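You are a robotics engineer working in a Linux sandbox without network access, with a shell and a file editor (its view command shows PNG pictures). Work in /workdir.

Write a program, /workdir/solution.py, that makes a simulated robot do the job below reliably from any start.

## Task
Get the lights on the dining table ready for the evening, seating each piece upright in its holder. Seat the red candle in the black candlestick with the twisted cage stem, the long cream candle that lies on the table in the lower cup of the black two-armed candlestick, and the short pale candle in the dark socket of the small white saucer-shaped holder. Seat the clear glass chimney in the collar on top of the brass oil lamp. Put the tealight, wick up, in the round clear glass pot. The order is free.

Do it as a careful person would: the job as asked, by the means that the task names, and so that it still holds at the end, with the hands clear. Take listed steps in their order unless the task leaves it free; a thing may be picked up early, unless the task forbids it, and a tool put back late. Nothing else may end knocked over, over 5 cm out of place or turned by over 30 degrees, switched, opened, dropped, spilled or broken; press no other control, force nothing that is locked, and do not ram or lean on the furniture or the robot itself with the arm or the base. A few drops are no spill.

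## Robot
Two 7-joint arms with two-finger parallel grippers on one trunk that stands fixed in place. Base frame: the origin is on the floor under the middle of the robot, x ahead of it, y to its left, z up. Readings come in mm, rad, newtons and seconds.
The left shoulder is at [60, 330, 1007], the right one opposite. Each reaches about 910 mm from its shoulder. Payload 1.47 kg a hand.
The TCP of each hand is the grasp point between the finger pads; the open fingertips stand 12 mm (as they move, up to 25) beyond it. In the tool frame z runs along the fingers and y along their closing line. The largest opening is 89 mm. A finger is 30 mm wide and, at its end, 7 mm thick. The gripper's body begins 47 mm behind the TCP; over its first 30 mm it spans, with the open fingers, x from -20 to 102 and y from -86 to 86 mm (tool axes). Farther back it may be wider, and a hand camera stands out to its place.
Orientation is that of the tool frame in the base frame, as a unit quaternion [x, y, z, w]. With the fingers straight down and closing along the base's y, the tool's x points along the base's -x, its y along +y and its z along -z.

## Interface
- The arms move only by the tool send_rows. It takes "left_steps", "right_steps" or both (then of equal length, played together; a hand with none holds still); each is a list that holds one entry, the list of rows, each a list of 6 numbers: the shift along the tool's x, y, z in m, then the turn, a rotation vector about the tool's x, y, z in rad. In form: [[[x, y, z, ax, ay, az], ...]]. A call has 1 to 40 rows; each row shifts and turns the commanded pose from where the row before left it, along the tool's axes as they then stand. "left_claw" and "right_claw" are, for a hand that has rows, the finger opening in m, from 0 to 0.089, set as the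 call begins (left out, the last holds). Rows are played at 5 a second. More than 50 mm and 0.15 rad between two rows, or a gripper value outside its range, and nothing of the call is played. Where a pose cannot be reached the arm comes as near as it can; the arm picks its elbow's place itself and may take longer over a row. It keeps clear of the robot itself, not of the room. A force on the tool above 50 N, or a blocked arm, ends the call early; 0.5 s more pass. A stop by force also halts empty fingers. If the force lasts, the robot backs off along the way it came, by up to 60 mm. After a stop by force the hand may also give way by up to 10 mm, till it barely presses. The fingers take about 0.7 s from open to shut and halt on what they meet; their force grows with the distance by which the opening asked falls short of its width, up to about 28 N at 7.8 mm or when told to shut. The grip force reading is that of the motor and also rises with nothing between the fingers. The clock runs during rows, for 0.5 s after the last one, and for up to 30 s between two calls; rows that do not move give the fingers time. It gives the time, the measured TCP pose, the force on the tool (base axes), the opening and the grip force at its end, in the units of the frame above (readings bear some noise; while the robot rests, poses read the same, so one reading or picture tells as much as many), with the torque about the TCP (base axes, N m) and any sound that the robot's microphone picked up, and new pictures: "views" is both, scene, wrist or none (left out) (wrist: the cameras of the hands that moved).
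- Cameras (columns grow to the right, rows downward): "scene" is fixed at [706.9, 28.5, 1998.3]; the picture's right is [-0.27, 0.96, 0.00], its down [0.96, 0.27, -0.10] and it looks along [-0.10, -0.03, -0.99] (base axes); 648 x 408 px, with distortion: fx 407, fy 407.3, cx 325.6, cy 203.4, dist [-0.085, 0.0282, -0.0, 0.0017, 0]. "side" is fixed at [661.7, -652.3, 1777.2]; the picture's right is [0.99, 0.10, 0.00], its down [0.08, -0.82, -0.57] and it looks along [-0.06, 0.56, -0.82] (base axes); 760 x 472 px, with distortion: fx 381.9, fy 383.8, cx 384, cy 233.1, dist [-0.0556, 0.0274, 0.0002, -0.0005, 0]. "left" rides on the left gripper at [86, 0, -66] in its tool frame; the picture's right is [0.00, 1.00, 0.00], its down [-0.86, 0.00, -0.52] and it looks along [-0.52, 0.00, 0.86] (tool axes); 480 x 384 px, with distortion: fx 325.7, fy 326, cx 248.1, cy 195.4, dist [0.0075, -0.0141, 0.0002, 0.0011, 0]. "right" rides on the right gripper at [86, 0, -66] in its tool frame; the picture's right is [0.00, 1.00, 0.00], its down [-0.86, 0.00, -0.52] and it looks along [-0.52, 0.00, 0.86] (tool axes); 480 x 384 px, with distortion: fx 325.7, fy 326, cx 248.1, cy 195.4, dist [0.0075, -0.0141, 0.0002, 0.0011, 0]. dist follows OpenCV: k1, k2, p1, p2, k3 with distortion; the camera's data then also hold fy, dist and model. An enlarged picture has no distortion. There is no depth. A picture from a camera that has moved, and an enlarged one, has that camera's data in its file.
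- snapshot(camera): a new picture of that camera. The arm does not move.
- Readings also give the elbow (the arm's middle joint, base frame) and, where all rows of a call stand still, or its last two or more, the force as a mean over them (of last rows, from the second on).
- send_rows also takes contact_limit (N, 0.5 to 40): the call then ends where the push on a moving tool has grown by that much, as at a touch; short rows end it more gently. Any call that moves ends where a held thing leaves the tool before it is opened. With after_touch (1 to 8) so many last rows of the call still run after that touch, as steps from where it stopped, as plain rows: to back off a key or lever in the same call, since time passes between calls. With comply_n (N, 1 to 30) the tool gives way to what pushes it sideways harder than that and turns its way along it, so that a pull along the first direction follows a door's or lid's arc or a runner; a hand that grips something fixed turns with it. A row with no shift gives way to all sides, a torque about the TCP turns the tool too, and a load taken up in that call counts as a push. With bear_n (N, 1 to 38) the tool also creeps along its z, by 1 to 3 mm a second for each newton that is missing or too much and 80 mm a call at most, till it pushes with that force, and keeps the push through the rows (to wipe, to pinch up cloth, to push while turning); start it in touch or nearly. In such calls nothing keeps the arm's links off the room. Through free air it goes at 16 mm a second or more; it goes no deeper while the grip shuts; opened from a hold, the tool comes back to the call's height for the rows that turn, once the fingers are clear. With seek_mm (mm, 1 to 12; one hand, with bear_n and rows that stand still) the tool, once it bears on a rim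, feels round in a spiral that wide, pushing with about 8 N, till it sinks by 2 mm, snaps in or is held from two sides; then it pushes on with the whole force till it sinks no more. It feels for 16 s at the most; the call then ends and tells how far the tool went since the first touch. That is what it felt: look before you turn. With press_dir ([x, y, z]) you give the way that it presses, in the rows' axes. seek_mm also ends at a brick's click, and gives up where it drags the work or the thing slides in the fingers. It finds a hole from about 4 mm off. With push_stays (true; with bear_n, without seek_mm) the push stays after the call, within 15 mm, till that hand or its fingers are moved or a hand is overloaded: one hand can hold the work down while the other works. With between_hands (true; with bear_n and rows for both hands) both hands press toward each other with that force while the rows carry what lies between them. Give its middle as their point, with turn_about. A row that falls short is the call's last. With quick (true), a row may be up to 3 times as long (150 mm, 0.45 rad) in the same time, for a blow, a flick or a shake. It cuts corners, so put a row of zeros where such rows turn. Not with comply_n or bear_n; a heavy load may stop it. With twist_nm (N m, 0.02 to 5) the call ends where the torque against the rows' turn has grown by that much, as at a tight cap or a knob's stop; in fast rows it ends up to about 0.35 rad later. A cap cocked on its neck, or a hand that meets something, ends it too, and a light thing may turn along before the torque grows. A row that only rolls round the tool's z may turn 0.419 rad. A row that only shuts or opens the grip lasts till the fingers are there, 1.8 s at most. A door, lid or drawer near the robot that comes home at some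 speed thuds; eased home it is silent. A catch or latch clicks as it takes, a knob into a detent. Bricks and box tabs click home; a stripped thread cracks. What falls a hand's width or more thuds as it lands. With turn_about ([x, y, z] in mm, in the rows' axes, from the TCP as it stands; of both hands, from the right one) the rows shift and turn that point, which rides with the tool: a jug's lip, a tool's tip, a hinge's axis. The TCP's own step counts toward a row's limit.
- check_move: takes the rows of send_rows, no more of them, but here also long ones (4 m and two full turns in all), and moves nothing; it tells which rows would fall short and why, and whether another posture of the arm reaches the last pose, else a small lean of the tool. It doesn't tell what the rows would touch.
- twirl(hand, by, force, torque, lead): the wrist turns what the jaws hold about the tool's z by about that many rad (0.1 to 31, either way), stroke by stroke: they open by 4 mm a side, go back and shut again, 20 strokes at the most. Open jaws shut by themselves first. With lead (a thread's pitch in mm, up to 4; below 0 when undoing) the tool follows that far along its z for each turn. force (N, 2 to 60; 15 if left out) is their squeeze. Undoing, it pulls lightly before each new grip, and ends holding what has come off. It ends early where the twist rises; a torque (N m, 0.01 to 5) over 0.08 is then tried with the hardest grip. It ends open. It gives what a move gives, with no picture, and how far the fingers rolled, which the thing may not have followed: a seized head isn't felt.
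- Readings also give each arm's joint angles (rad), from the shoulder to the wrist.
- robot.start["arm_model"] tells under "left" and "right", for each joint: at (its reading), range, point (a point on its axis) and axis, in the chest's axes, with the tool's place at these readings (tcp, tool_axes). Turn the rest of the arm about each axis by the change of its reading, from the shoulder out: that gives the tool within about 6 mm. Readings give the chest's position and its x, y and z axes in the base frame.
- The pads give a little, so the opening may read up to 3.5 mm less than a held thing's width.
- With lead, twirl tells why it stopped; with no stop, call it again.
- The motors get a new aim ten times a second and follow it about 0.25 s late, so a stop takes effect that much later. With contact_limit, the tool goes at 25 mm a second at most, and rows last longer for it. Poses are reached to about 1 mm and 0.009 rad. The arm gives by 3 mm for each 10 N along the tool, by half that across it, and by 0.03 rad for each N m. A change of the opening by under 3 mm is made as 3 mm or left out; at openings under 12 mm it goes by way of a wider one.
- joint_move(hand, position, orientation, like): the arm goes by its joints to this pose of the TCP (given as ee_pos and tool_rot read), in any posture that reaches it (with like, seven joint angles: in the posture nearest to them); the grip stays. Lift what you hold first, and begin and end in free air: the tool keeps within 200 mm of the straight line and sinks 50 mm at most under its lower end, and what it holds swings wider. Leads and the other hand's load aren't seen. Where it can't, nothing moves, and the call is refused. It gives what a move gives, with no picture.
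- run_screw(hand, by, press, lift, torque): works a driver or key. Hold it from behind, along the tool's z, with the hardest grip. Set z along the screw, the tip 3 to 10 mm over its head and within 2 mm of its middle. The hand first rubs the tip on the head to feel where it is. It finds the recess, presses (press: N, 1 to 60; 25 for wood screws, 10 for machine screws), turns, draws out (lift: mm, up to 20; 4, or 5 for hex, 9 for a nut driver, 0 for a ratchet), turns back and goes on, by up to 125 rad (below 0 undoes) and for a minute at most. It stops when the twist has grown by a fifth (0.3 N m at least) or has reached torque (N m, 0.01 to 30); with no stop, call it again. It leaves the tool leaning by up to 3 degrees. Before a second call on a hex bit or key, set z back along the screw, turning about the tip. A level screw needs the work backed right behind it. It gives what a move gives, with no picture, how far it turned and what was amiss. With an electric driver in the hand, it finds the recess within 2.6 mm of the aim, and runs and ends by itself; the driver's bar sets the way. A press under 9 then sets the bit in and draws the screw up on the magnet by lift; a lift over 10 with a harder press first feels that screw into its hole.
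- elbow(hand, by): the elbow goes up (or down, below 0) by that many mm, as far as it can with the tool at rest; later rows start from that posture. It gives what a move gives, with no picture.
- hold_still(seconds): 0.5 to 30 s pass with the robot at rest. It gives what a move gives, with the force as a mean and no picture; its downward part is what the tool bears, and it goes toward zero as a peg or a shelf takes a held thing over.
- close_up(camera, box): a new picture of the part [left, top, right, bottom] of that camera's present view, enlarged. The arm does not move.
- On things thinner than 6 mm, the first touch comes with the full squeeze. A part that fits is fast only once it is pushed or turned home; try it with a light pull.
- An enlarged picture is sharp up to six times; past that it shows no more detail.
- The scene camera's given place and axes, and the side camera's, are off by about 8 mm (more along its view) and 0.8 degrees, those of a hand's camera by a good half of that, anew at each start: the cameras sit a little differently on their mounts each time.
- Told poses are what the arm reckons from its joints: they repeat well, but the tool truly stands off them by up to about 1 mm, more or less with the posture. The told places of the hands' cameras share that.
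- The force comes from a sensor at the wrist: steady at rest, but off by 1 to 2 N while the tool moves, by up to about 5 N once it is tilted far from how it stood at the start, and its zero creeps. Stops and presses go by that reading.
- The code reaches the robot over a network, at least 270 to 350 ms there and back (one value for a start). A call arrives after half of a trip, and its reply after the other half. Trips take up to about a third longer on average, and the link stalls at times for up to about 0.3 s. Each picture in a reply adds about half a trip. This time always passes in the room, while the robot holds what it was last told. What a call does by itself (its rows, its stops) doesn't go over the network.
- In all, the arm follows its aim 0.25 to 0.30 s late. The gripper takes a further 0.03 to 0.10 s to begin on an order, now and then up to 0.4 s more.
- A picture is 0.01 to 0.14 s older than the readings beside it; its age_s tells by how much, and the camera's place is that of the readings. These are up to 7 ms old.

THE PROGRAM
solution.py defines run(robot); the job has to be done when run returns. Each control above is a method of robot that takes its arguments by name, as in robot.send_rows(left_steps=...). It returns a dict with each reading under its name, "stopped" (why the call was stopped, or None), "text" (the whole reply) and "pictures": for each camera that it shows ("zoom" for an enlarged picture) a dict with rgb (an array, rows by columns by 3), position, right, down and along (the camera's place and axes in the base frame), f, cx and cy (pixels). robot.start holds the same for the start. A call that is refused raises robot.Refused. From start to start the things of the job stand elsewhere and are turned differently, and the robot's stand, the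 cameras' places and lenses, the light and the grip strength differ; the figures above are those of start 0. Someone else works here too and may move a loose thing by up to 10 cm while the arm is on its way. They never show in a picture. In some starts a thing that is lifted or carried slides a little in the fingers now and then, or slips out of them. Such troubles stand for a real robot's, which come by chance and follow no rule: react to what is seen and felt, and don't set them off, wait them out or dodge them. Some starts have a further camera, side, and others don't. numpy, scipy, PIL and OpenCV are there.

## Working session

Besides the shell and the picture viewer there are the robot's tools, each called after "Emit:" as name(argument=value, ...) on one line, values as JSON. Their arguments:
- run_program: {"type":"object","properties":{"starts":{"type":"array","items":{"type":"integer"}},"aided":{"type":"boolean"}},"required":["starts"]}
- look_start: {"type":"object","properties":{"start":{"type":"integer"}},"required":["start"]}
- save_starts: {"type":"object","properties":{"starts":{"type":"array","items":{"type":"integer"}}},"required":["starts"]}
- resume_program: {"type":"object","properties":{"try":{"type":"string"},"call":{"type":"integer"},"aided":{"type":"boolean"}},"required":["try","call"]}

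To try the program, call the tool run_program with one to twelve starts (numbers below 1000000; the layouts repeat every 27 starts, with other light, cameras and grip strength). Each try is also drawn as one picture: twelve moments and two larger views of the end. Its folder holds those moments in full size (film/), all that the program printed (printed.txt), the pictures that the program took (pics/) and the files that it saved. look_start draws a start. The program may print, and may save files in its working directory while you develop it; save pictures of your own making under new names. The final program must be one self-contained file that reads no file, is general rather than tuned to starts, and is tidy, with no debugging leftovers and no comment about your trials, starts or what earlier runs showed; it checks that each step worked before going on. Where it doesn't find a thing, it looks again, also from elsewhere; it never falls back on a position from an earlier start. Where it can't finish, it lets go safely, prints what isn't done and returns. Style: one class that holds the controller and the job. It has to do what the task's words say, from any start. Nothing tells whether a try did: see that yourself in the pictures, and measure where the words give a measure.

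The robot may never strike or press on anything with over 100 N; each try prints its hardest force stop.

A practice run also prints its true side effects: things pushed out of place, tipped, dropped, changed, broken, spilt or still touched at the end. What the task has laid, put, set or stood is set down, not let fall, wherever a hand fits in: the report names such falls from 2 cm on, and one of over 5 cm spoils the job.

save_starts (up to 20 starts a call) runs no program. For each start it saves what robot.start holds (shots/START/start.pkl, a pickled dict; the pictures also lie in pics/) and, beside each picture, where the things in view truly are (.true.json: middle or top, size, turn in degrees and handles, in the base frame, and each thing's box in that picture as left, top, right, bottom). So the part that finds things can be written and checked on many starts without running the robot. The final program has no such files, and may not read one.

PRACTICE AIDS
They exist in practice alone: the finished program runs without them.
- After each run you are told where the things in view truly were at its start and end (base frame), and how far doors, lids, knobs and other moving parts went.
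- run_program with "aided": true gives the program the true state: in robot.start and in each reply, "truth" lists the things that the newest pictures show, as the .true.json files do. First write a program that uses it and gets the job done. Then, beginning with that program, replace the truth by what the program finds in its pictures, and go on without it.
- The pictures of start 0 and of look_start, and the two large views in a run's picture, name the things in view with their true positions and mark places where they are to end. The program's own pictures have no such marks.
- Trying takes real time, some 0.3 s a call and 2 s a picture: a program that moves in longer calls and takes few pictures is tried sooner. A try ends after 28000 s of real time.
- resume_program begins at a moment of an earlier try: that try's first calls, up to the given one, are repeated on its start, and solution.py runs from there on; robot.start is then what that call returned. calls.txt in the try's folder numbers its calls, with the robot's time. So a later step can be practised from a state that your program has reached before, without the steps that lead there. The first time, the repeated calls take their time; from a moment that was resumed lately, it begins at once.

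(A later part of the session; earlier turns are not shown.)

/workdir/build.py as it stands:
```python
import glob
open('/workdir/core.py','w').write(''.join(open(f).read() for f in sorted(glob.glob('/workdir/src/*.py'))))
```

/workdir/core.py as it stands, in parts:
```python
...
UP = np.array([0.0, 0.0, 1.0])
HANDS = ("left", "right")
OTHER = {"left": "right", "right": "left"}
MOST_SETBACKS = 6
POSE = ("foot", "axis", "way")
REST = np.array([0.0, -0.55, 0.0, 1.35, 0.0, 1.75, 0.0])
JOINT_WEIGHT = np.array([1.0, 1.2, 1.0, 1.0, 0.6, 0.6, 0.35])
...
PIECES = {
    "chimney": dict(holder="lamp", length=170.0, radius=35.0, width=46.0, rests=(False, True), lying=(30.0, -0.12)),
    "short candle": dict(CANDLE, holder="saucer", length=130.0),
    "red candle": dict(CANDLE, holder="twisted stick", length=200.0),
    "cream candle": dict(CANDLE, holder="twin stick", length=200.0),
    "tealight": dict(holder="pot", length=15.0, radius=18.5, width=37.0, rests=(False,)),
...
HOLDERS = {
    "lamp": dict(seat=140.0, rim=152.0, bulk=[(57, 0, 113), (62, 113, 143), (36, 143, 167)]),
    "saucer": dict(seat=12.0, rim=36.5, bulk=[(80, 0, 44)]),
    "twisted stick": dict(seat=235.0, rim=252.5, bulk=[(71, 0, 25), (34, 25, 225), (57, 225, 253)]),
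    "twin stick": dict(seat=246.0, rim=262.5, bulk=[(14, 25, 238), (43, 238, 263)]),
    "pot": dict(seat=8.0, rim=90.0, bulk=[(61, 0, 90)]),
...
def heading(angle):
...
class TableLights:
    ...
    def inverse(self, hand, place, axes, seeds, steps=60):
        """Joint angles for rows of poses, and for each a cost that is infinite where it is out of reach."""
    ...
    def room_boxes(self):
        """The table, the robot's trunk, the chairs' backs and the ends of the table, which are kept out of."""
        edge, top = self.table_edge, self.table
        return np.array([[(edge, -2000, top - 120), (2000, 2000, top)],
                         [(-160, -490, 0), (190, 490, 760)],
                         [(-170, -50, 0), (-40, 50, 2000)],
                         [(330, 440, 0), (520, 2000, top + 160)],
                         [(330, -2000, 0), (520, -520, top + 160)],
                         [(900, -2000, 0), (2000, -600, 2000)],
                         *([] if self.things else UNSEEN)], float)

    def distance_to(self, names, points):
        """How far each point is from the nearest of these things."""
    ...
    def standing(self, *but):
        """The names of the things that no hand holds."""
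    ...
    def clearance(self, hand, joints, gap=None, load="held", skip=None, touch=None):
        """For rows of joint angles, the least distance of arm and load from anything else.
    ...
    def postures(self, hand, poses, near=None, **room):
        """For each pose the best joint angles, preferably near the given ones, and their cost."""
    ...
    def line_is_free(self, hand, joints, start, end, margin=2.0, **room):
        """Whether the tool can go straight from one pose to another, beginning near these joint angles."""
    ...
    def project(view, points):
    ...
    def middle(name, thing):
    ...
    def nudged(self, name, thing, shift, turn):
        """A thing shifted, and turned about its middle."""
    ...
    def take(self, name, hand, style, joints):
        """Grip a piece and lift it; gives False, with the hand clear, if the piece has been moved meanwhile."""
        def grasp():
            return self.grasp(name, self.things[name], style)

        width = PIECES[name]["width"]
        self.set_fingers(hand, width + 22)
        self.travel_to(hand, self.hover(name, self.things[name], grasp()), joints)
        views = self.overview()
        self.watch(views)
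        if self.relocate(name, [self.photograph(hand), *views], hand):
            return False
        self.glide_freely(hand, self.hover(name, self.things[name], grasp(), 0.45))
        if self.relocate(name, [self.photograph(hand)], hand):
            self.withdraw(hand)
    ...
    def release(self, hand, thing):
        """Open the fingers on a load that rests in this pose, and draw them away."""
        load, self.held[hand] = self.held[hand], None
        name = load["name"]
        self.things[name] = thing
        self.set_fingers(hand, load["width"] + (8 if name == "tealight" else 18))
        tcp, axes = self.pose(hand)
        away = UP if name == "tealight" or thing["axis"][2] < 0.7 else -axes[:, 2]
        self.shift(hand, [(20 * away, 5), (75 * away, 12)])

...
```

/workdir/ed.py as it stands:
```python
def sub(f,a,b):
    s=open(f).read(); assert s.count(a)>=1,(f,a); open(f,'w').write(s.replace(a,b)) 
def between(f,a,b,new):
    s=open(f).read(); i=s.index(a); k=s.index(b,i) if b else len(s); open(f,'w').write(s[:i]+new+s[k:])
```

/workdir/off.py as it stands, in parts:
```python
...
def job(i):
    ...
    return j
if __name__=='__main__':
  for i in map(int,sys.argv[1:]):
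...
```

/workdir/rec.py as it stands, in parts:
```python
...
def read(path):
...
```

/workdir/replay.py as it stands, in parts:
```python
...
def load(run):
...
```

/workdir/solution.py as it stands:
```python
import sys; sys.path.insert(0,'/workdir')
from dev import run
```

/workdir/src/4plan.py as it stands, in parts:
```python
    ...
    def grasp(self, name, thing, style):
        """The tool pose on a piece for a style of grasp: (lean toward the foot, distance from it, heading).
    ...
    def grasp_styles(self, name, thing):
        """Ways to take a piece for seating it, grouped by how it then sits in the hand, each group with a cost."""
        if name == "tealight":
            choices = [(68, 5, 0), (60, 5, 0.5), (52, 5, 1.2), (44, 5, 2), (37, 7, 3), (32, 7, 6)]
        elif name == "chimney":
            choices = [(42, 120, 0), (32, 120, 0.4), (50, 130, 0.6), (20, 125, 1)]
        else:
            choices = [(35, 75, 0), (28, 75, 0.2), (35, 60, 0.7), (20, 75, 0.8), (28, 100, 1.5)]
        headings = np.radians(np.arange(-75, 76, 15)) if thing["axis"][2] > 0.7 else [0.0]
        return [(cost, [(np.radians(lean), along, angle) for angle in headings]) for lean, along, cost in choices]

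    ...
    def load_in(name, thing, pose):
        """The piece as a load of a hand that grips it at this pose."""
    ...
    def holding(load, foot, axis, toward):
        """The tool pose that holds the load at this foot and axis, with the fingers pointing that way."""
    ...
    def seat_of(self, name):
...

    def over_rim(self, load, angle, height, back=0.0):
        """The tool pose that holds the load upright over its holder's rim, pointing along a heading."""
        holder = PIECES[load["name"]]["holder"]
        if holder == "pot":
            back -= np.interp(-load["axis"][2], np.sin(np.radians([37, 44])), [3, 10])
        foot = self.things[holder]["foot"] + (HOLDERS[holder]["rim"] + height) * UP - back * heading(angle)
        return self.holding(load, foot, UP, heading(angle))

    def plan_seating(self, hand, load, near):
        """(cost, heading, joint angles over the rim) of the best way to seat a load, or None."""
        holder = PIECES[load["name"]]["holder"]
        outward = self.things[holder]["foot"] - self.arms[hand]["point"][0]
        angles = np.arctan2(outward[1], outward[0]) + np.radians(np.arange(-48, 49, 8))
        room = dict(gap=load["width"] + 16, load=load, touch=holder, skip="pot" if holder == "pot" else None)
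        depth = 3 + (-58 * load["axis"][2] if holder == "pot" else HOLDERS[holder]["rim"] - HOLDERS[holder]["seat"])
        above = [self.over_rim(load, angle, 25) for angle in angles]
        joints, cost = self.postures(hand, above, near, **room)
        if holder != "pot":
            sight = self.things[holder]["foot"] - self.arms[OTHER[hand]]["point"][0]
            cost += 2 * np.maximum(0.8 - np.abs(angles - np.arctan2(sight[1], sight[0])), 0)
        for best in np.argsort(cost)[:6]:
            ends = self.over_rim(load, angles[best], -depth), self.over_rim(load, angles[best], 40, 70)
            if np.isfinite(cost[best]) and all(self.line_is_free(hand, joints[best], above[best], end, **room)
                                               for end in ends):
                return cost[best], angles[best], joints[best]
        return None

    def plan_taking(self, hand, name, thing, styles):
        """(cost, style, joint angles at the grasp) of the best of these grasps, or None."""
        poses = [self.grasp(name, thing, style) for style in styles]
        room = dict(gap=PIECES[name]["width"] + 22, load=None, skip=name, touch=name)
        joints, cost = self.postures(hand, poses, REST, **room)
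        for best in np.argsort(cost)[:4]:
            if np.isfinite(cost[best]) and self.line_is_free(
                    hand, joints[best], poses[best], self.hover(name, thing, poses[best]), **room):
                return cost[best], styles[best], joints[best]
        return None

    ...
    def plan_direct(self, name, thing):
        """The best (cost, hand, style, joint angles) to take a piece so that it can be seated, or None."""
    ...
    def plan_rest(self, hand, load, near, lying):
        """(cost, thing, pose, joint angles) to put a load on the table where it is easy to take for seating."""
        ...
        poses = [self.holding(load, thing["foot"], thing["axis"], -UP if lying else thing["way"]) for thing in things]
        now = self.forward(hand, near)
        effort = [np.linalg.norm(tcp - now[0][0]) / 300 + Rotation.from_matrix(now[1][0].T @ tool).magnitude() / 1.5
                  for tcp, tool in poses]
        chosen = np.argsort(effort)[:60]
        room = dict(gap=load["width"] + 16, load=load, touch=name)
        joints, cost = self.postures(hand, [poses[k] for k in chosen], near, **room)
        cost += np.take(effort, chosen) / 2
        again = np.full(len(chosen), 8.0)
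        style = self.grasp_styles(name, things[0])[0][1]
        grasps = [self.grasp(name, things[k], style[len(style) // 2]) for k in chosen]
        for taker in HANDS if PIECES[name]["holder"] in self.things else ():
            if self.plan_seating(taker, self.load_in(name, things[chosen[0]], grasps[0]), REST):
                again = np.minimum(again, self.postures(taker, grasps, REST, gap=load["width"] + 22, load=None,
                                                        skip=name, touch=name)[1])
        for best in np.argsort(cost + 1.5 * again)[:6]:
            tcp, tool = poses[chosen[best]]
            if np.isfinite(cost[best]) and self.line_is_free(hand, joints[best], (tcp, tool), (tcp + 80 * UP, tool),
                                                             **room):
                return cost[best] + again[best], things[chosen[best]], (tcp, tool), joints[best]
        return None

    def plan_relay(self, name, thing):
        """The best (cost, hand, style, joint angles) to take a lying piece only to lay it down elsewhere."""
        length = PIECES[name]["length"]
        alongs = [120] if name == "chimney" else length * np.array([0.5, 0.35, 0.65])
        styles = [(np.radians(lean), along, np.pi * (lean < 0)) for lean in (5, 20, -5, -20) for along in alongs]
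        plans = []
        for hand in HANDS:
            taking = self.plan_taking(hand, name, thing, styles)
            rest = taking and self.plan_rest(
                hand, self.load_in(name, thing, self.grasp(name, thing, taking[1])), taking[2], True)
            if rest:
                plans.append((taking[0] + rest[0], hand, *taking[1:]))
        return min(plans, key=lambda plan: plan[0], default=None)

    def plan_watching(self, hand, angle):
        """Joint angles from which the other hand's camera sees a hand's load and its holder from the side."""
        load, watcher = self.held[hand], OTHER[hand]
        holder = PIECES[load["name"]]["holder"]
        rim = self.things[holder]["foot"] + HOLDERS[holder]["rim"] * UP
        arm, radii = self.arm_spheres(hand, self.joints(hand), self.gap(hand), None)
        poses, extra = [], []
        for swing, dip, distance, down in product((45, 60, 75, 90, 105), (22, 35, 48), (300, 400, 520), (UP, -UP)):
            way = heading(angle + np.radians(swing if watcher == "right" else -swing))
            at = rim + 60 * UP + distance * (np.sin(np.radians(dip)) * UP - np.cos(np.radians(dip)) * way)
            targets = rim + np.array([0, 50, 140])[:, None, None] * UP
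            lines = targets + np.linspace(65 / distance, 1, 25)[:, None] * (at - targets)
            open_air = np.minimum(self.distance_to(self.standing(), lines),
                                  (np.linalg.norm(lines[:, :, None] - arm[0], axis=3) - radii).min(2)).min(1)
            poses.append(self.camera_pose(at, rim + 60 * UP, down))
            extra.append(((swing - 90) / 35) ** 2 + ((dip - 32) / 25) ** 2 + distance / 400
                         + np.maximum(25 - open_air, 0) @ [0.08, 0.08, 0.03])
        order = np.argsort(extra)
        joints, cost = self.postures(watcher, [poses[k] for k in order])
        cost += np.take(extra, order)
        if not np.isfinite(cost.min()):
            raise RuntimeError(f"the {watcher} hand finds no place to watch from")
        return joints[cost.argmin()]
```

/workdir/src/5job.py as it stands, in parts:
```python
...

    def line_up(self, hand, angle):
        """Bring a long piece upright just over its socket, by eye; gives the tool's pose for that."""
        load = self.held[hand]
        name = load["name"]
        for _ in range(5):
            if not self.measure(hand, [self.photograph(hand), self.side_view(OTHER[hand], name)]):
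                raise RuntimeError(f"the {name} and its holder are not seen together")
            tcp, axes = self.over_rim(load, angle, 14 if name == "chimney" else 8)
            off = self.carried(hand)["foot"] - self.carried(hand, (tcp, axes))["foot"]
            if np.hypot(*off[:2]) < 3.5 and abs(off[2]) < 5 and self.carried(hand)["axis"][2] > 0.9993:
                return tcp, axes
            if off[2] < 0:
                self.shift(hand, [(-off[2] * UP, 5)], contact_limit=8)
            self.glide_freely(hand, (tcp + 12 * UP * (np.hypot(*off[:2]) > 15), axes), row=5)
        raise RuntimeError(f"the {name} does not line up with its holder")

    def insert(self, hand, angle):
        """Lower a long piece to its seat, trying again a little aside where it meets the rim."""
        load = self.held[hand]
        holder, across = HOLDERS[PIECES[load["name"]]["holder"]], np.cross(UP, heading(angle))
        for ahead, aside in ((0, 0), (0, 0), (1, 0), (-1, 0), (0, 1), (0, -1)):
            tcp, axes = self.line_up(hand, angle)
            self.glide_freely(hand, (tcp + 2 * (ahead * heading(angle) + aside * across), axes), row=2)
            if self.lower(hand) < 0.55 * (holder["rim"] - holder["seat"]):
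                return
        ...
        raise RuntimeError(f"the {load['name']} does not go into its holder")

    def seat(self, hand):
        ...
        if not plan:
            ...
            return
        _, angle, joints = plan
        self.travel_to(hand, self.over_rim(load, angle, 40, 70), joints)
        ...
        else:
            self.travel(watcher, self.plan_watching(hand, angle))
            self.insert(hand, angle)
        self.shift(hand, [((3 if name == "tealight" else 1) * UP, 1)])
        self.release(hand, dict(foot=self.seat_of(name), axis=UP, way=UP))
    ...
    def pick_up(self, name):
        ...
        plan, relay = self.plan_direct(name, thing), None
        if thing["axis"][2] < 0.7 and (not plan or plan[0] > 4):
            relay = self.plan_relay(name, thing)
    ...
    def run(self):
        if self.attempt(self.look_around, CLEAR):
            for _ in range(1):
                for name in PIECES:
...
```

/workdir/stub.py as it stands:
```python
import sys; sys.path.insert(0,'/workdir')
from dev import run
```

```bash
cd /workdir && cat > e1.py <<'E'
from ed import *
between('src/4plan.py','    def over_rim(','    def plan_taking(','''    def over_rim(self, load, approach, height, back=0.0):
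        """The tool pose that holds the load upright over its holder's rim.

        An approach is the fingers' heading and how far beyond the holder's middle the load is to be.
        """
        holder = PIECES[load["name"]]["holder"]
        way, beyond = heading(approach[0]), approach[1]
        foot = self.things[holder]["foot"] + (HOLDERS[holder]["rim"] + height) * UP + (beyond - back) * way
        return self.holding(load, foot, UP, way)

    def plan_seating(self, hand, load, near):
        """(cost, approach, joint angles over the rim) of the best way to seat a load, or None."""
        holder = PIECES[load["name"]]["holder"]
        outward, sight = (self.things[holder]["foot"] - self.arms[side]["point"][0] for side in (hand, OTHER[hand]))
        angles = np.arctan2(outward[1], outward[0]) + np.radians(np.arange(-48, 49, 8))
        room = dict(gap=load["width"] + 16, load=load, touch=holder)
        if holder == "pot":
            # The steeper the fingers and the farther beyond the middle, the deeper the hand gets into the pot.
            approaches = np.array(list(product(angles[::2], (10, 3, -4, -11))))
            extra, depth, room["skip"] = 0.1 * (10 - approaches[:, 1]), -58 * load["axis"][2], holder
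        else:
            approaches = np.column_stack([angles, 0 * angles])
            extra = 2 * np.maximum(0.8 - np.abs(angles - np.arctan2(sight[1], sight[0])), 0)
            depth = HOLDERS[holder]["rim"] - HOLDERS[holder]["seat"]
        above = [self.over_rim(load, approach, 25) for approach in approaches]
        joints, cost = self.postures(hand, above, near, **room)
        cost += extra
        for best in np.argsort(cost)[:6]:
            ends = self.over_rim(load, approaches[best], -depth - 3), self.over_rim(load, approaches[best], 40, 70)
            if np.isfinite(cost[best]) and all(self.line_is_free(hand, joints[best], above[best], end, **room)
                                               for end in ends):
                return cost[best], approaches[best], joints[best]
        return None

''')
sub('src/4plan.py','''[(68, 5, 0), (60, 5, 0.5), (52, 5, 1.2), (44, 5, 2), (37, 7, 3), (32, 7, 6)]''','''[(68, 5, 0), (60, 5, 0.5), (52, 5, 1.3), (44, 7, 2.6), (40, 8, 4), (35, 8, 6)]''')
s=open('src/5job.py').read()
s=s.replace('def line_up(self, hand, angle)','def line_up(self, hand, approach)').replace('def insert(self, hand, angle)','def insert(self, hand, approach)')
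s=s.replace('over_rim(load, angle,','over_rim(load, approach,').replace('self.line_up(hand, angle)','self.line_up(hand, approach)').replace('self.insert(hand, angle)','self.insert(hand, approach)')
s=s.replace('_, angle, joints = plan','_, approach, joints = plan').replace('self.plan_watching(hand, angle)','self.plan_watching(hand, approach[0])')
s=s.replace('''        holder, across = HOLDERS[PIECES[load["name"]]["holder"]], np.cross(UP, heading(angle))
''','''        holder, way = HOLDERS[PIECES[load["name"]]["holder"]], heading(approach[0])
''').replace('(ahead * heading(angle) + aside * across)','(ahead * way + aside * np.cross(UP, way))')
s=s.replace('''[((3 if name == "tealight" else 1) * UP, 1)]''','''[((2 if name == "tealight" else 1) * UP, 1)]''')
open('src/5job.py','w').write(s)
E
python3 e1.py && python3 build.py && grep -n "angle" src/5job.py; cat > t19.py <<'E'
from off import *
np.set_printoptions(precision=2,suppress=True,linewidth=200)
for i,dx in [(15,d) for d in (-6,-3,0,3,6,10,20)]+[(i,0) for i in (0,1,7,13,22,25,26)]:
  j=job(i); h='right'; j.things['pot']['foot'][0]+=dx
  for n in PIECES:
    if n!='tealight': j.things[n]=dict(foot=j.seat_of(n),axis=UP.copy(),way=UP)
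  t=time.time(); th=j.things['tealight']
  p=j.plan_direct('tealight',th); s=p and j.plan_seating(p[1],j.load_in('tealight',th,j.grasp('tealight',th,p[2])),p[3])
  print(i,dx,p and (round(p[0],2),np.degrees(p[2][0]),s[1],s[2]),round(time.time()-t,1))
E
python3 t19.py
```

```text
15 -6 (np.float64(7.07), np.float64(44.0), array([  0.14, -11.  ]), array([ 0.14,  1.17, -0.  ,  0.76,  0.  ,  0.41, -0.  ])) 0.9
15 -3 (np.float64(7.36), np.float64(44.0), array([  0.14, -11.  ]), array([ 0.14,  1.21, -0.  ,  0.7 ,  0.  ,  0.43, -0.  ])) 0.9
15 0 (np.float64(7.73), np.float64(44.0), array([  0.14, -11.  ]), array([ 0.14,  1.24, -0.  ,  0.63,  0.  ,  0.47, -0.  ])) 0.9
15 3 (np.float64(8.38), np.float64(40.0), array([  0.14, -11.  ]), array([ 0.1 ,  1.2 ,  0.08,  0.76, -0.13,  0.31,  0.07])) 0.9
15 6 (np.float64(8.66), np.float64(40.0), array([  0.13, -11.  ]), array([ 0.1 ,  1.23,  0.08,  0.71, -0.12,  0.34,  0.06])) 0.9
15 10 (np.float64(10.16), np.float64(35.0), array([ 0.13, -4.  ]), array([ 0.09,  1.28,  0.1 ,  0.68, -0.19,  0.23,  0.09])) 0.9
15 20 None 0.8
0 0 (np.float64(2.04), np.float64(59.99999999999999), array([ 0.07, 10.  ]), array([ 0.06,  0.99,  0.03,  0.92, -0.03,  0.71,  0.01])) 0.6
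1 0 (np.float64(2.66), np.float64(52.0), array([ 0.38, 10.  ]), array([ 0.08,  0.96, -0.02,  1.04,  0.4 ,  0.53, -0.58])) 1.1
7 0 (np.float64(2.92), np.float64(52.0), array([-0.01, 10.  ]), array([-0.01,  1.05,  0.  ,  0.9 , -0.  ,  0.53,  0.  ])) 0.7
13 0 (np.float64(2.65), np.float64(59.99999999999999), array([-0.07, 10.  ]), array([-0.07,  1.06,  0.01,  0.8 , -0.02,  0.76,  0.01])) 0.8
22 0 (np.float64(4.6), np.float64(44.0), array([ 0.18, 10.  ]), array([ 0.14,  1.14,  0.07,  0.82, -0.11,  0.38,  0.05])) 1.1
25 0 (np.float64(4.06), np.float64(44.0), array([ 0.04, 10.  ]), array([ 0.07,  1.05, -0.04,  0.99,  0.07,  0.3 , -0.04])) 1.2
26 0 (np.float64(6.51), np.float64(44.0), array([ 0.79, 10.  ]), array([-0.2 ,  0.31, -0.01,  2.  ,  1.18,  0.71, -1.9 ])) 0.8
```

```bash
cd /workdir && grep -A12 'direct tealight' runs/019_start26/dev.txt | cut -c1-170; cat > t19.py <<'E'
from off import *
np.set_printoptions(precision=2,suppress=True,linewidth=200)
j=job(26); h='right'; print(j.table_edge)
for n in PIECES:
    if n!='tealight': j.things[n]=dict(foot=j.seat_of(n),axis=UP.copy(),way=UP)
th=j.things['tealight']
for extra,styles in j.grasp_styles('tealight',th):
    tk=j.plan_taking(h,'tealight',th,styles)
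    s=tk and j.plan_seating(h,j.load_in('tealight',th,j.grasp('tealight',th,tk[1])),tk[2])
    print(np.degrees(styles[0][0]),tk and (tk[0],np.degrees(tk[1][2]),tk[2]),s)
E
python3 t19.py
```

```text
[190 413s] direct tealight (np.float64(5.99), 'right')
[190 413s] take tealight right 44.0 5 75.0 [-0.33  1.21 -0.02  0.82  0.85  1.32 -1.96]
[195 420s]  relocate tealight False [0.99 2.  ] (array([-0.7, -0.2, -0.5]), 0)
[197 425s]  relocate tealight False [1. 1.] (array([-1.5, -0.9, -0.5]), 0)
[201 435s]  took True 36.3
[206 440s]  relocate pot False [0.84 1.51] (array([-0.5,  0.3, -1. ]), 0)
[208 446s]  relocate pot False [0.71 0.4 ] (array([-0.7, -0.2, -1. ]), 0)
[210 453s]   stopped send_rows stopped in row 19 (right hand): the force on the tool changed by as much as
[210 453s]  lower 40.3 [-0.1, 0.3, 0.7]
[212 457s]   TRUTH moved tealight [ 665. -351.  819.] [ 657. -353.  775.] 0 55.0
[216 460s]  in_holder tealight True 0.99 2.0 [-2.07  4.58 -1.57] [0.06 0.03] (array([ 657., -353.,  775.]), 0, 55.0)
500.0
68.0 None None
59.99999999999999 None None
52.0 None None
44.0 (np.float64(3.311381621223599), np.float64(75.0), array([-0.33,  1.19, -0.02,  0.83,  0.85,  1.32, -1.96])) (np.float64(0.5937100054549329), array([ 0.79, 10.  ]), array([-0.2 ,  0.31, -0.01,  2.  ,  1.18,  0.71, -1.9 ]))
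40.0 (np.float64(3.1958401132330563), np.float64(75.0), array([-0.35,  1.23, -0.02,  0.8 ,  0.91,  1.36, -1.99])) (np.float64(0.6249985152401656), array([ 0.79, 10.  ]), array([-0.22,  0.31, -0.01,  2.02,  1.29,  0.75, -2.  ]))
35.0 (np.float64(3.4048219956683896), np.float64(75.0), array([-0.48,  1.29,  0.26,  0.76,  0.72,  1.33, -1.96])) (np.float64(0.6761801227249474), array([ 0.79, 10.  ]), array([-0.37,  0.32,  0.12,  2.04,  1.38,  0.77, -2.12]))
```

```bash
cd /workdir && cat > e1.py <<'E'
from ed import *
sub('src/4plan.py','''[(68, 5, 0), (60, 5, 0.5), (52, 5, 1.3), (44, 7, 2.6), (40, 8, 4), (35, 8, 6)]''','''[(68, 5, 0), (60, 5, 0.5), (78, 5, 0.8), (52, 5, 1.3), (44, 7, 2.6), (40, 8, 4), (35, 8, 6)]''')
sub('src/4plan.py','np.arange(-75, 76, 15)','np.arange(-90, 91, 15)')
between('src/4plan.py','''        again = np.full(len(chosen), 8.0)''','''        for best in np.argsort(cost + 1.5''','''        again = np.full(len(chosen), 8.0)
        for taker in HANDS if PIECES[name]["holder"] in self.things else ():
            for _, styles in self.grasp_styles(name, things[0]):
                grasps = [self.grasp(name, things[k], styles[len(styles) // 2]) for k in chosen]
                if self.plan_seating(taker, self.load_in(name, things[chosen[0]], grasps[0]), REST):
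                    again = np.minimum(again, self.postures(taker, grasps, REST, gap=load["width"] + 22, load=None,
                                                            skip=name, touch=name)[1])
                    break
''')
between('src/4plan.py','    def plan_relay(','    def plan_watching(','''    def plan_relay(self, name, thing):
        """The best (cost, hand, style, joint angles) to take a piece only to put it down elsewhere, or None."""
        length, lying = PIECES[name]["length"], thing["axis"][2] < 0.7
        if lying:
            alongs = [110, 140] if name == "chimney" else length * np.array([0.5, 0.33, 0.67, 0.16, 0.84])
            styles = [(lean, along, np.pi * (lean < 0))
                      for lean, along in product(np.radians([5, 20, 40, -5, -20, -40]), alongs)]
        else:
            styles = list(product(np.radians([20, 30, 45, 60, 78]), [max(length - 35, 5)],
                                  np.radians(np.arange(-180, 180, 20))))
        plans = []
        for hand in HANDS:
            taking = self.plan_taking(hand, name, thing, styles)
            rest = taking and self.plan_rest(
                hand, self.load_in(name, thing, self.grasp(name, thing, taking[1])), taking[2], lying)
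            if rest and self.plan_direct(name, rest[1]):
                plans.append((taking[0] + rest[0], hand, *taking[1:]))
        return min(plans, key=lambda plan: plan[0], default=None)

''')
sub('src/5job.py','''        if thing["axis"][2] < 0.7 and (not plan or plan[0] > 4):''','''        if not plan or (plan[0] > 4 and thing["axis"][2] < 0.7):''')
E
python3 e1.py && python3 build.py && cat > mc.py <<'E'
from off import *
import os
np.set_printoptions(precision=0,suppress=True,linewidth=200)
def case(i,name,seed,spin=0.15):
    rng=np.random.default_rng([i,seed,list(PIECES).index(name)])
    j=job(i); j.table_edge=j.things['lamp']['foot'][0]-232
    for t in j.things.values(): t.setdefault('way',UP)
    for n in PIECES:
        if n==name: break
        j.things[n]=dict(foot=j.seat_of(n),axis=UP.copy(),way=UP)
    th=j.things[name]
    for _ in range(200):
        new=j.nudged(name,th,heading(rng.uniform(0,6.283))*rng.uniform(50,100),UP*rng.normal()*spin)
        pts=new['foot']+np.linspace(0,PIECES[name]['length'],12)[:,None]*new['axis']
        free=j.distance_to(j.standing(name),pts).min()-PIECES[name]['radius']
        if free>3 and pts[:,0].min()>j.table_edge+25: break
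    j.things[name]=new
    return j,new,free
if __name__=='__main__':
  part,names,seeds=int(sys.argv[1]),sys.argv[2].split(','),eval(sys.argv[3])
  spin=float(sys.argv[4]) if len(sys.argv)>4 else .15
  for i in range(part,27,2):
    for name in names:
      for seed in seeds:
        j,th,free=case(i,name,seed,spin); t=time.time()
        p=j.plan_direct(name,th); r=None
        if not p or (p[0]>4 and th['axis'][2]<.7): r=j.plan_relay(name,th)
        print('FAIL' if not(p or r) else 'relay' if r else 'ok',i,name,seed,j.middle(name,th)[:2],th['axis'][:2]*100,round(free),p and round(p[0],1),r and round(r[0],1),round(time.time()-t),flush=True)
E
export OMP_NUM_THREADS=1 OPENBLAS_NUM_THREADS=1; (timeout 570 python3 mc.py 0 'tealight,short candle,chimney' 'range(5)' > a.txt 2>&1 & timeout 570 python3 mc.py 1 'tealight,short candle,chimney' 'range(5)' > b.txt 2>&1; wait); cat a.txt b.txt | awk '{print $1,$3}' | sort | uniq -c; grep -h -v '^ok' a.txt b.txt
```

```text
      2 FAIL short
      4 FAIL tealight
    135 ok chimney
    100 ok short
    130 ok tealight
     33 relay short
      1 relay tealight
relay 0 short candle 0 [576. 401.] [15. 99.] 83 None 1.9 2
relay 2 short candle 0 [567. 420.] [-15.  99.] 86 None 1.9 1
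relay 2 short candle 2 [561. 393.] [-21.  98.] 71 None 1.9 1
relay 4 short candle 1 [574. 403.] [ -9. 100.] 72 None 1.9 1
relay 4 short candle 3 [613. 255.] [ -2. 100.] 5 None 4.0 1
relay 6 short candle 0 [561. 393.] [  2. 100.] 83 None 1.9 2
relay 6 short candle 2 [566. 390.] [14. 99.] 85 None 1.9 2
relay 6 short candle 3 [591. 408.] [ -2. 100.] 65 None 1.8 1
FAIL 8 tealight 3 [ 899. -412.] [0. 0.] 62 None None 1
relay 12 short candle 0 [554. 346.] [  2. 100.] 66 4.0 3.0 3
FAIL 12 short candle 1 [547. 478.] [ -1. 100.] 113 None None 0
relay 12 short candle 2 [576. 464.] [ -9. 100.] 77 None 2.8 1
relay 12 short candle 3 [555. 464.] [  6. 100.] 102 None 3.9 1
FAIL 14 tealight 1 [ 984. -369.] [0. 0.] 199 None None 1
relay 14 short candle 3 [594. 414.] [ -9. 100.] 64 None 1.8 1
relay 16 short candle 0 [587. 426.] [  2. 100.] 82 None 1.8 1
relay 16 short candle 1 [588. 442.] [ -6. 100.] 90 None 1.8 1
relay 16 short candle 4 [568. 419.] [-17.  99.] 84 None 1.9 1
relay 18 short candle 4 [563. 430.] [22. 98.] 114 None 2.5 1
relay 20 short candle 2 [646. 217.] [30. 96.] 26 None 3.0 2
relay 22 short candle 4 [680. 359.] [36. 93.] 8 None 3.1 1
relay 24 short candle 0 [566. 461.] [-34.  94.] 73 None 3.1 2
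relay 24 short candle 2 [610. 321.] [ -2. 100.] 9 4.1 3.7 2
FAIL 24 short candle 3 [607. 306.] [16. 99.] 13 None None 0
FAIL 26 tealight 0 [ 752. -337.] [0. 0.] 16 None None 1
relay 26 short candle 2 [535. 350.] [ -1. 100.] 107 None 1.6 3
relay 1 short candle 1 [609. 319.] [17. 99.] 14 None 4.6 1
relay 1 short candle 4 [602. 314.] [19. 98.] 20 None 4.7 3
FAIL 3 tealight 3 [ 937. -327.] [0. 0.] 61 None None 1
relay 3 short candle 1 [636. 305.] [19. 98.] 33 4.2 2.6 3
relay 5 short candle 2 [612. 270.] [ -7. 100.] 5 4.0 2.9 1
relay 7 short candle 0 [597. 259.] [15. 99.] 24 4.4 3.5 2
relay 7 short candle 2 [536. 361.] [ -2. 100.] 91 None 2.0 2
relay 7 short candle 3 [538. 334.] [ -6. 100.] 79 None 2.0 3
relay 13 tealight 2 [ 566. -522.] [0. 0.] 255 None 3.5 3
relay 17 short candle 3 [657. 314.] [14. 99.] 14 None 3.6 1
relay 19 short candle 2 [565. 401.] [ -2. 100.] 81 None 1.9 1
relay 19 short candle 4 [545. 367.] [ -7. 100.] 81 None 1.9 2
relay 21 short candle 3 [574. 375.] [ -1. 100.] 90 None 1.6 2
relay 23 short candle 1 [560. 392.] [  6. 100.] 86 None 1.9 3
```

```bash
cd /workdir && cat > t19.py <<'E'
from mc import *
np.set_printoptions(precision=2,suppress=True,linewidth=200)
for i,name,seed in [(24,'short candle',3),(12,'short candle',1),(8,'tealight',3),(3,'tealight',3),(14,'tealight',1),(26,'tealight',0)]:
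    j,th,free=case(i,name,seed); print(i,name,j.middle(name,th))
    length, lying = PIECES[name]["length"], th["axis"][2] < 0.7
    if lying: styles = [(lean, along, np.pi * (lean < 0)) for lean, along in product(np.radians([5, 20, 40, -5, -20, -40]), length * np.array([0.5, 0.33, 0.67, 0.16, 0.84]))]
    else: styles = list(product(np.radians([15,20, 30, 45, 60, 78,88]), [5], np.radians(np.arange(-180, 180, 10))))
    h='left' if lying else 'right'
    poses=[j.grasp(name,th,s) for s in styles]; room=dict(gap=PIECES[name]["width"] + 22, load=None, skip=name, touch=name)
    best=[]
    for seed in [REST,(0,1,0,1,0,0,0),(-.5,.8,0,1.5,1,1,-2),(.5,.8,0,1.5,-1,1,2)]:
        q,c=j.inverse(h,np.array([p[0] for p in poses]),np.array([p[1] for p in poses]),np.tile(seed,(len(poses),1)))
        cl=np.where(np.isfinite(c),j.clearance(h,q,**room),-999)
        best+=[(cl[k].round(1),c[k].round(1),np.degrees(styles[k][0]).round(),styles[k][1],np.degrees(styles[k][2]).round()) for k in np.argsort(-cl)[:3]]
    for b in sorted(best)[::-1][:4]: print('   ',*b)
    tk=j.plan_taking(h,name,th,styles); print('  taking',tk)
    if tk:
        r=j.plan_rest(h,j.load_in(name,th,j.grasp(name,th,tk[1])),tk[2],lying); print('  rest',r and (r[0],r[1],j.plan_direct(name,r[1])))
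E
python3 t19.py; ls shots/12/pics
```

```text
24 short candle [607.18 305.87 770.  ]
    1.0 0.6 -40.0 20.8 180.0
    1.0 0.4 -40.0 20.8 180.0
    1.0 0.3 -40.0 20.8 180.0
    0.2 0.7 40.0 109.2 0.0
  taking None
12 short candle [547.04 477.96 770.  ]
    -1.1 0.7 -40.0 20.8 180.0
    -1.1 0.6 -40.0 20.8 180.0
    -1.1 0.4 -40.0 20.8 180.0
    -1.1 0.2 -40.0 20.8 180.0
  taking None
8 tealight [ 899.19 -412.48  767.5 ]
    0.7 2.3 30.0 5 40.0
    0.7 2.2 30.0 5 40.0
    -8.7 2.1 30.0 5 40.0
    -11.5 1.9 20.0 5 40.0
  taking None
3 tealight [ 937.44 -326.74  767.5 ]
    12.6 2.6 30.0 5 30.0
    12.6 2.4 30.0 5 30.0
    12.6 2.2 30.0 5 30.0
    1.7 1.6 30.0 5 20.0
  taking (np.float64(3.91456944904845), (np.float64(0.5235987755982988), 5, np.float64(0.5235987755982988)), array([-0.26,  1.54,  0.71,  0.58,  0.36,  0.37, -1.32]))
  rest (np.float64(2.0083088574943413), {'foot': array([ 623., -260.,  760.]), 'axis': array([0., 0., 1.]), 'way': array([0.87, 0.5 , 0.  ])}, (np.float64(2.3716844153299865), 'right', (np.float64(1.0471975511965976), 5, np.float64(1.3089969389957472)), array([ 0.04,  0.52, -0.06,  1.93,  0.85,  0.75, -1.98])))
14 tealight [ 983.77 -368.77  767.5 ]
    -999.0 inf 15.0 5 -160.0
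    -999.0 inf 15.0 5 -160.0
    -999.0 inf 15.0 5 -160.0
    -999.0 inf 15.0 5 -160.0
  taking None
26 tealight [ 751.52 -337.29  767.5 ]
    16.0 0.4 88.0 5 10.0
    16.0 0.4 88.0 5 10.0
    16.0 0.4 88.0 5 10.0
    16.0 0.4 88.0 5 10.0
  taking (np.float64(1.6346059610252222), (np.float64(1.53588974175501), 5, np.float64(0.17453292519943295)), array([-0.  ,  1.01, -0.01,  1.02,  0.02,  1.07, -0.19]))
  rest (np.float64(1.6137498739951934), {'foot': array([ 573., -180.,  760.]), 'axis': array([0., 0., 1.]), 'way': array([0.87, 0.5 , 0.  ])}, (np.float64(0.8217783094007035), 'right', (np.float64(1.1868238913561442), 5, np.float64(0.5235987755982988)), array([-0.06,  0.37,  0.32,  2.32, -0.02,  0.1 , -0.29])))
000_left.json
000_left.png
000_left.true.json
000_right.json
000_right.png
000_right.true.json
000_scene.json
000_scene.png
000_scene.true.json
000_side.json
000_side.png
000_side.true.json
```

View /workdir/shots/12/pics/000_scene.png

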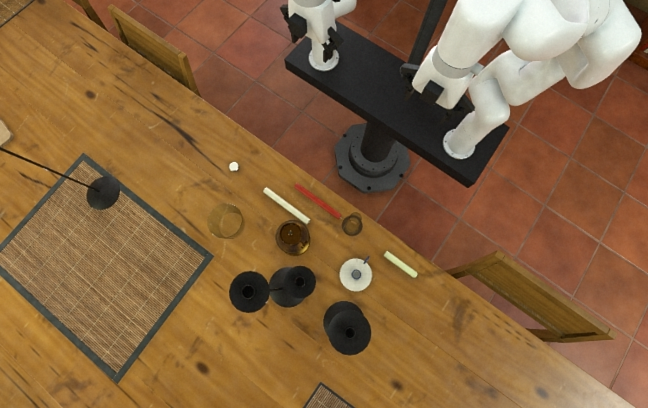

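```bash
cd /workdir && cat > t20.py <<'E'
from off import *
np.set_printoptions(precision=0,suppress=True,linewidth=200)
ims=[]
for i in (12,15,8,20):
    j=job(i); v=j.lenses['scene']; im=cv2.resize(v['rgb'].astype(np.uint8)[...,::-1],None,fx=1.5,fy=1.5)
    e=j.things['lamp']['foot'][0]-232; print(i,j.things['lamp']['foot'],v['at'])
    for z,col in ((920,(255,255,0)),):
      for (x0,y0,x1,y1) in ((330,440,e-15,1000),(330,-1000,e-15,-520)):
        p=j.project(v,np.array([(x0,y0,z),(x1,y0,z),(x1,y1,z),(x0,y1,z)],float))*1.5
        cv2.polylines(im,[p.astype(np.int32)],True,col,1)
    ims.append(cv2.resize(im,(800,500)))
cv2.imwrite('v/m.png',np.vstack([np.hstack(ims[:2]),np.hstack(ims[2:])]))
E
python3 t20.py
```

```text
12 [740.  50. 760.] [ 790.  216. 1859.]
15 [ 740. -100.  760.] [ 577.   89. 1886.]
8 [790.   0. 760.] [ 635.   21. 2041.]
20 [790. -50. 760.] [ 767.  232. 1922.]
```

View /workdir/v/m.png

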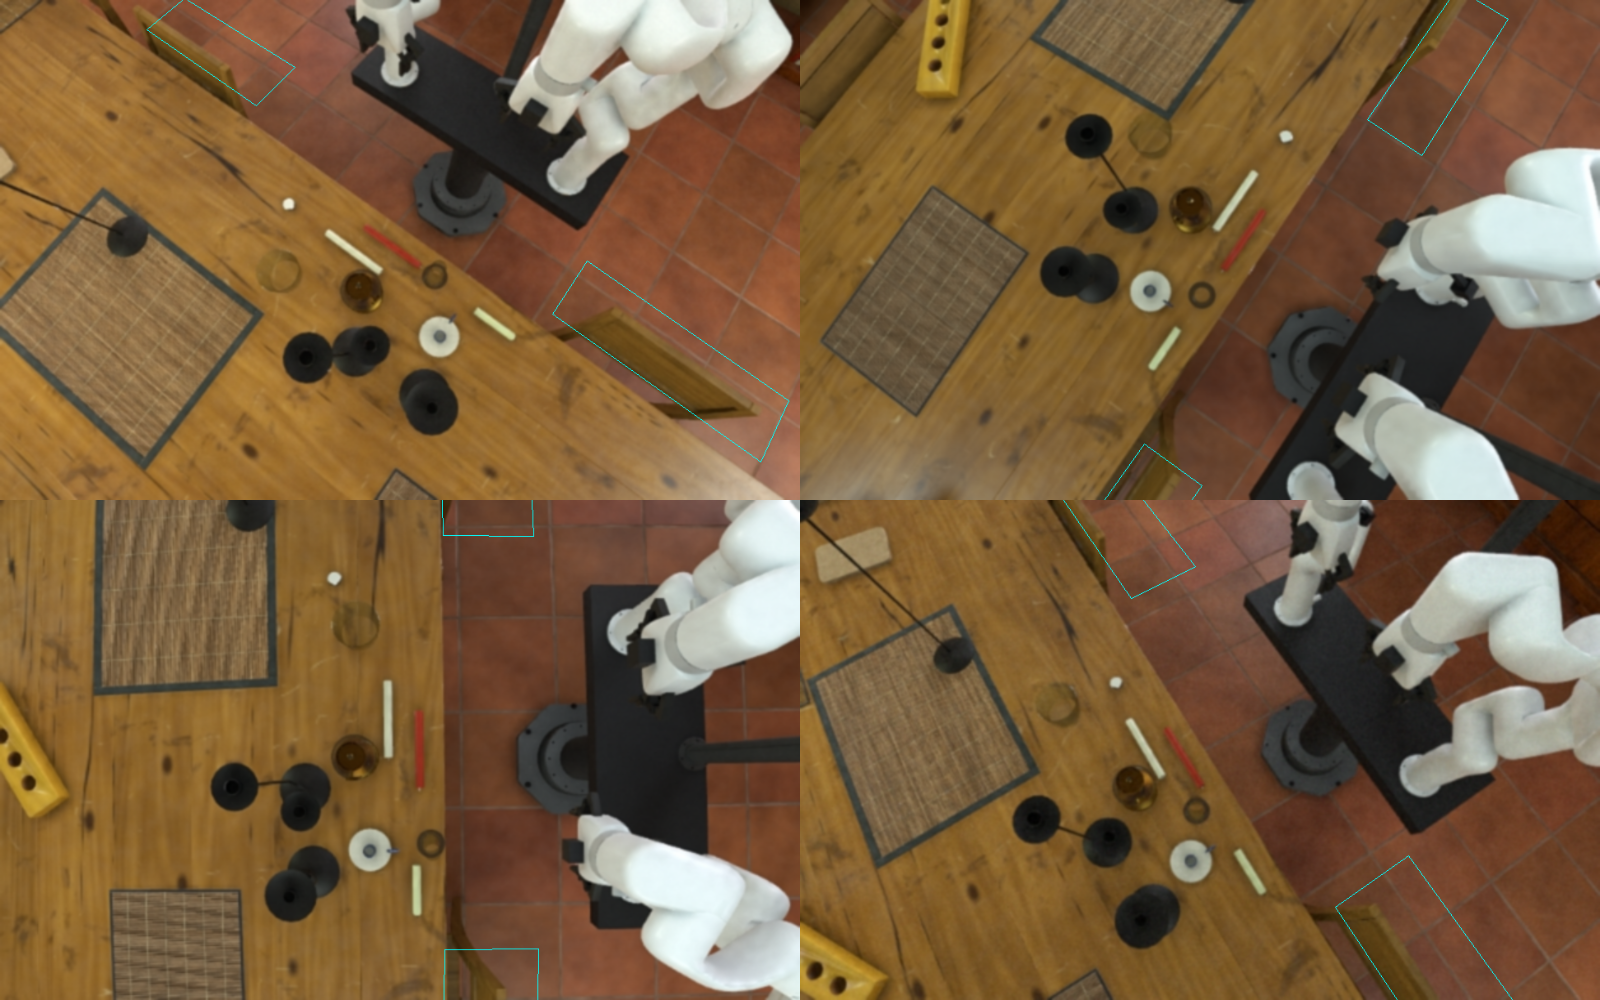

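```bash
cd /workdir && cat > e1.py <<'E'
from ed import *
sub('src/1kin.py','[(330, 440, 0), (520, 2000, top + 160)]','[(edge - 180, 440, 0), (edge - 15, 2000, top + 160)]')
sub('src/1kin.py','[(330, -2000, 0), (520, -520, top + 160)]','[(edge - 180, -2000, 0), (edge + 15, -540, top + 160)]')
sub('src/4plan.py','''np.radians([20, 30, 45, 60, 78])''','''np.radians([22, 30, 40, 55, 70, 85])''')
sub('src/4plan.py','''np.arange(-180, 180, 20)''','''np.arange(-120, 121, 8)''')
for f in ('src/4plan.py','src/5job.py'):
    s=open(f).read().replace('] + 22','] + PLAY').replace('width + 22','width + PLAY').replace('load["width"] + 16','load["width"] + PLAY').replace('else 18))','else PLAY))'); open(f,'w').write(s)
sub('src/0head.py','MOST_SETBACKS = 6\n','MOST_SETBACKS = 6\nPLAY = 17.0  # how much wider than a piece the fingers are opened round it\n')
E
python3 e1.py && python3 build.py && grep -n PLAY core.py; export OMP_NUM_THREADS=1 OPENBLAS_NUM_THREADS=1; (timeout 570 python3 mc.py 0 'tealight,short candle,red candle,cream candle' 'range(5)' > a.txt 2>&1 & timeout 570 python3 mc.py 1 'tealight,short candle,red candle,cream candle' 'range(5)' > b.txt 2>&1; wait); cat a.txt b.txt | awk '{print $1,$3}' | sort | uniq -c; grep -h '^FAIL' a.txt b.txt
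```

```text
19:PLAY = 17.0  # how much wider than a piece the fingers are opened round it
1250:        room = dict(gap=load["width"] + PLAY, load=load, touch=holder)
1272:        room = dict(gap=PIECES[name]["width"] + PLAY, load=None, skip=name, touch=name)
1317:        room = dict(gap=load["width"] + PLAY, load=load, touch=name)
1325:                    again = np.minimum(again, self.postures(taker, grasps, REST, gap=load["width"] + PLAY, load=None,
1386:        self.set_fingers(hand, width + PLAY)
1403:            self.set_fingers(hand, width + PLAY)
1417:        self.set_fingers(hand, load["width"] + (8 if name == "tealight" else PLAY))
      5 FAIL red
      2 FAIL tealight
     85 ok cream
    118 ok red
    113 ok short
    131 ok tealight
     50 relay cream
     12 relay red
     22 relay short
      2 relay tealight
FAIL 2 red candle 0 [621. -91.] [ -5. 100.] 10 None None 0
FAIL 6 red candle 3 [ 614. -103.] [ -3. 100.] 20 None None 0
FAIL 8 tealight 3 [ 899. -412.] [0. 0.] 62 None None 1
FAIL 12 red candle 3 [619. -49.] [  3. 100.] 14 None None 0
FAIL 14 tealight 1 [ 984. -369.] [0. 0.] 199 None None 1
FAIL 14 red candle 2 [612. -79.] [  1. 100.] 23 None None 0
FAIL 20 red candle 2 [674. -98.] [  2. 100.] 11 None None 0
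```

```bash
cd /workdir && cat > e1.py <<'E'
from ed import *
sub('src/5job.py','for _ in range(1):','for _ in range(2):')
E
python3 e1.py && python3 build.py && cmp solution.py stub.py && echo ok
```

```text
ok
```

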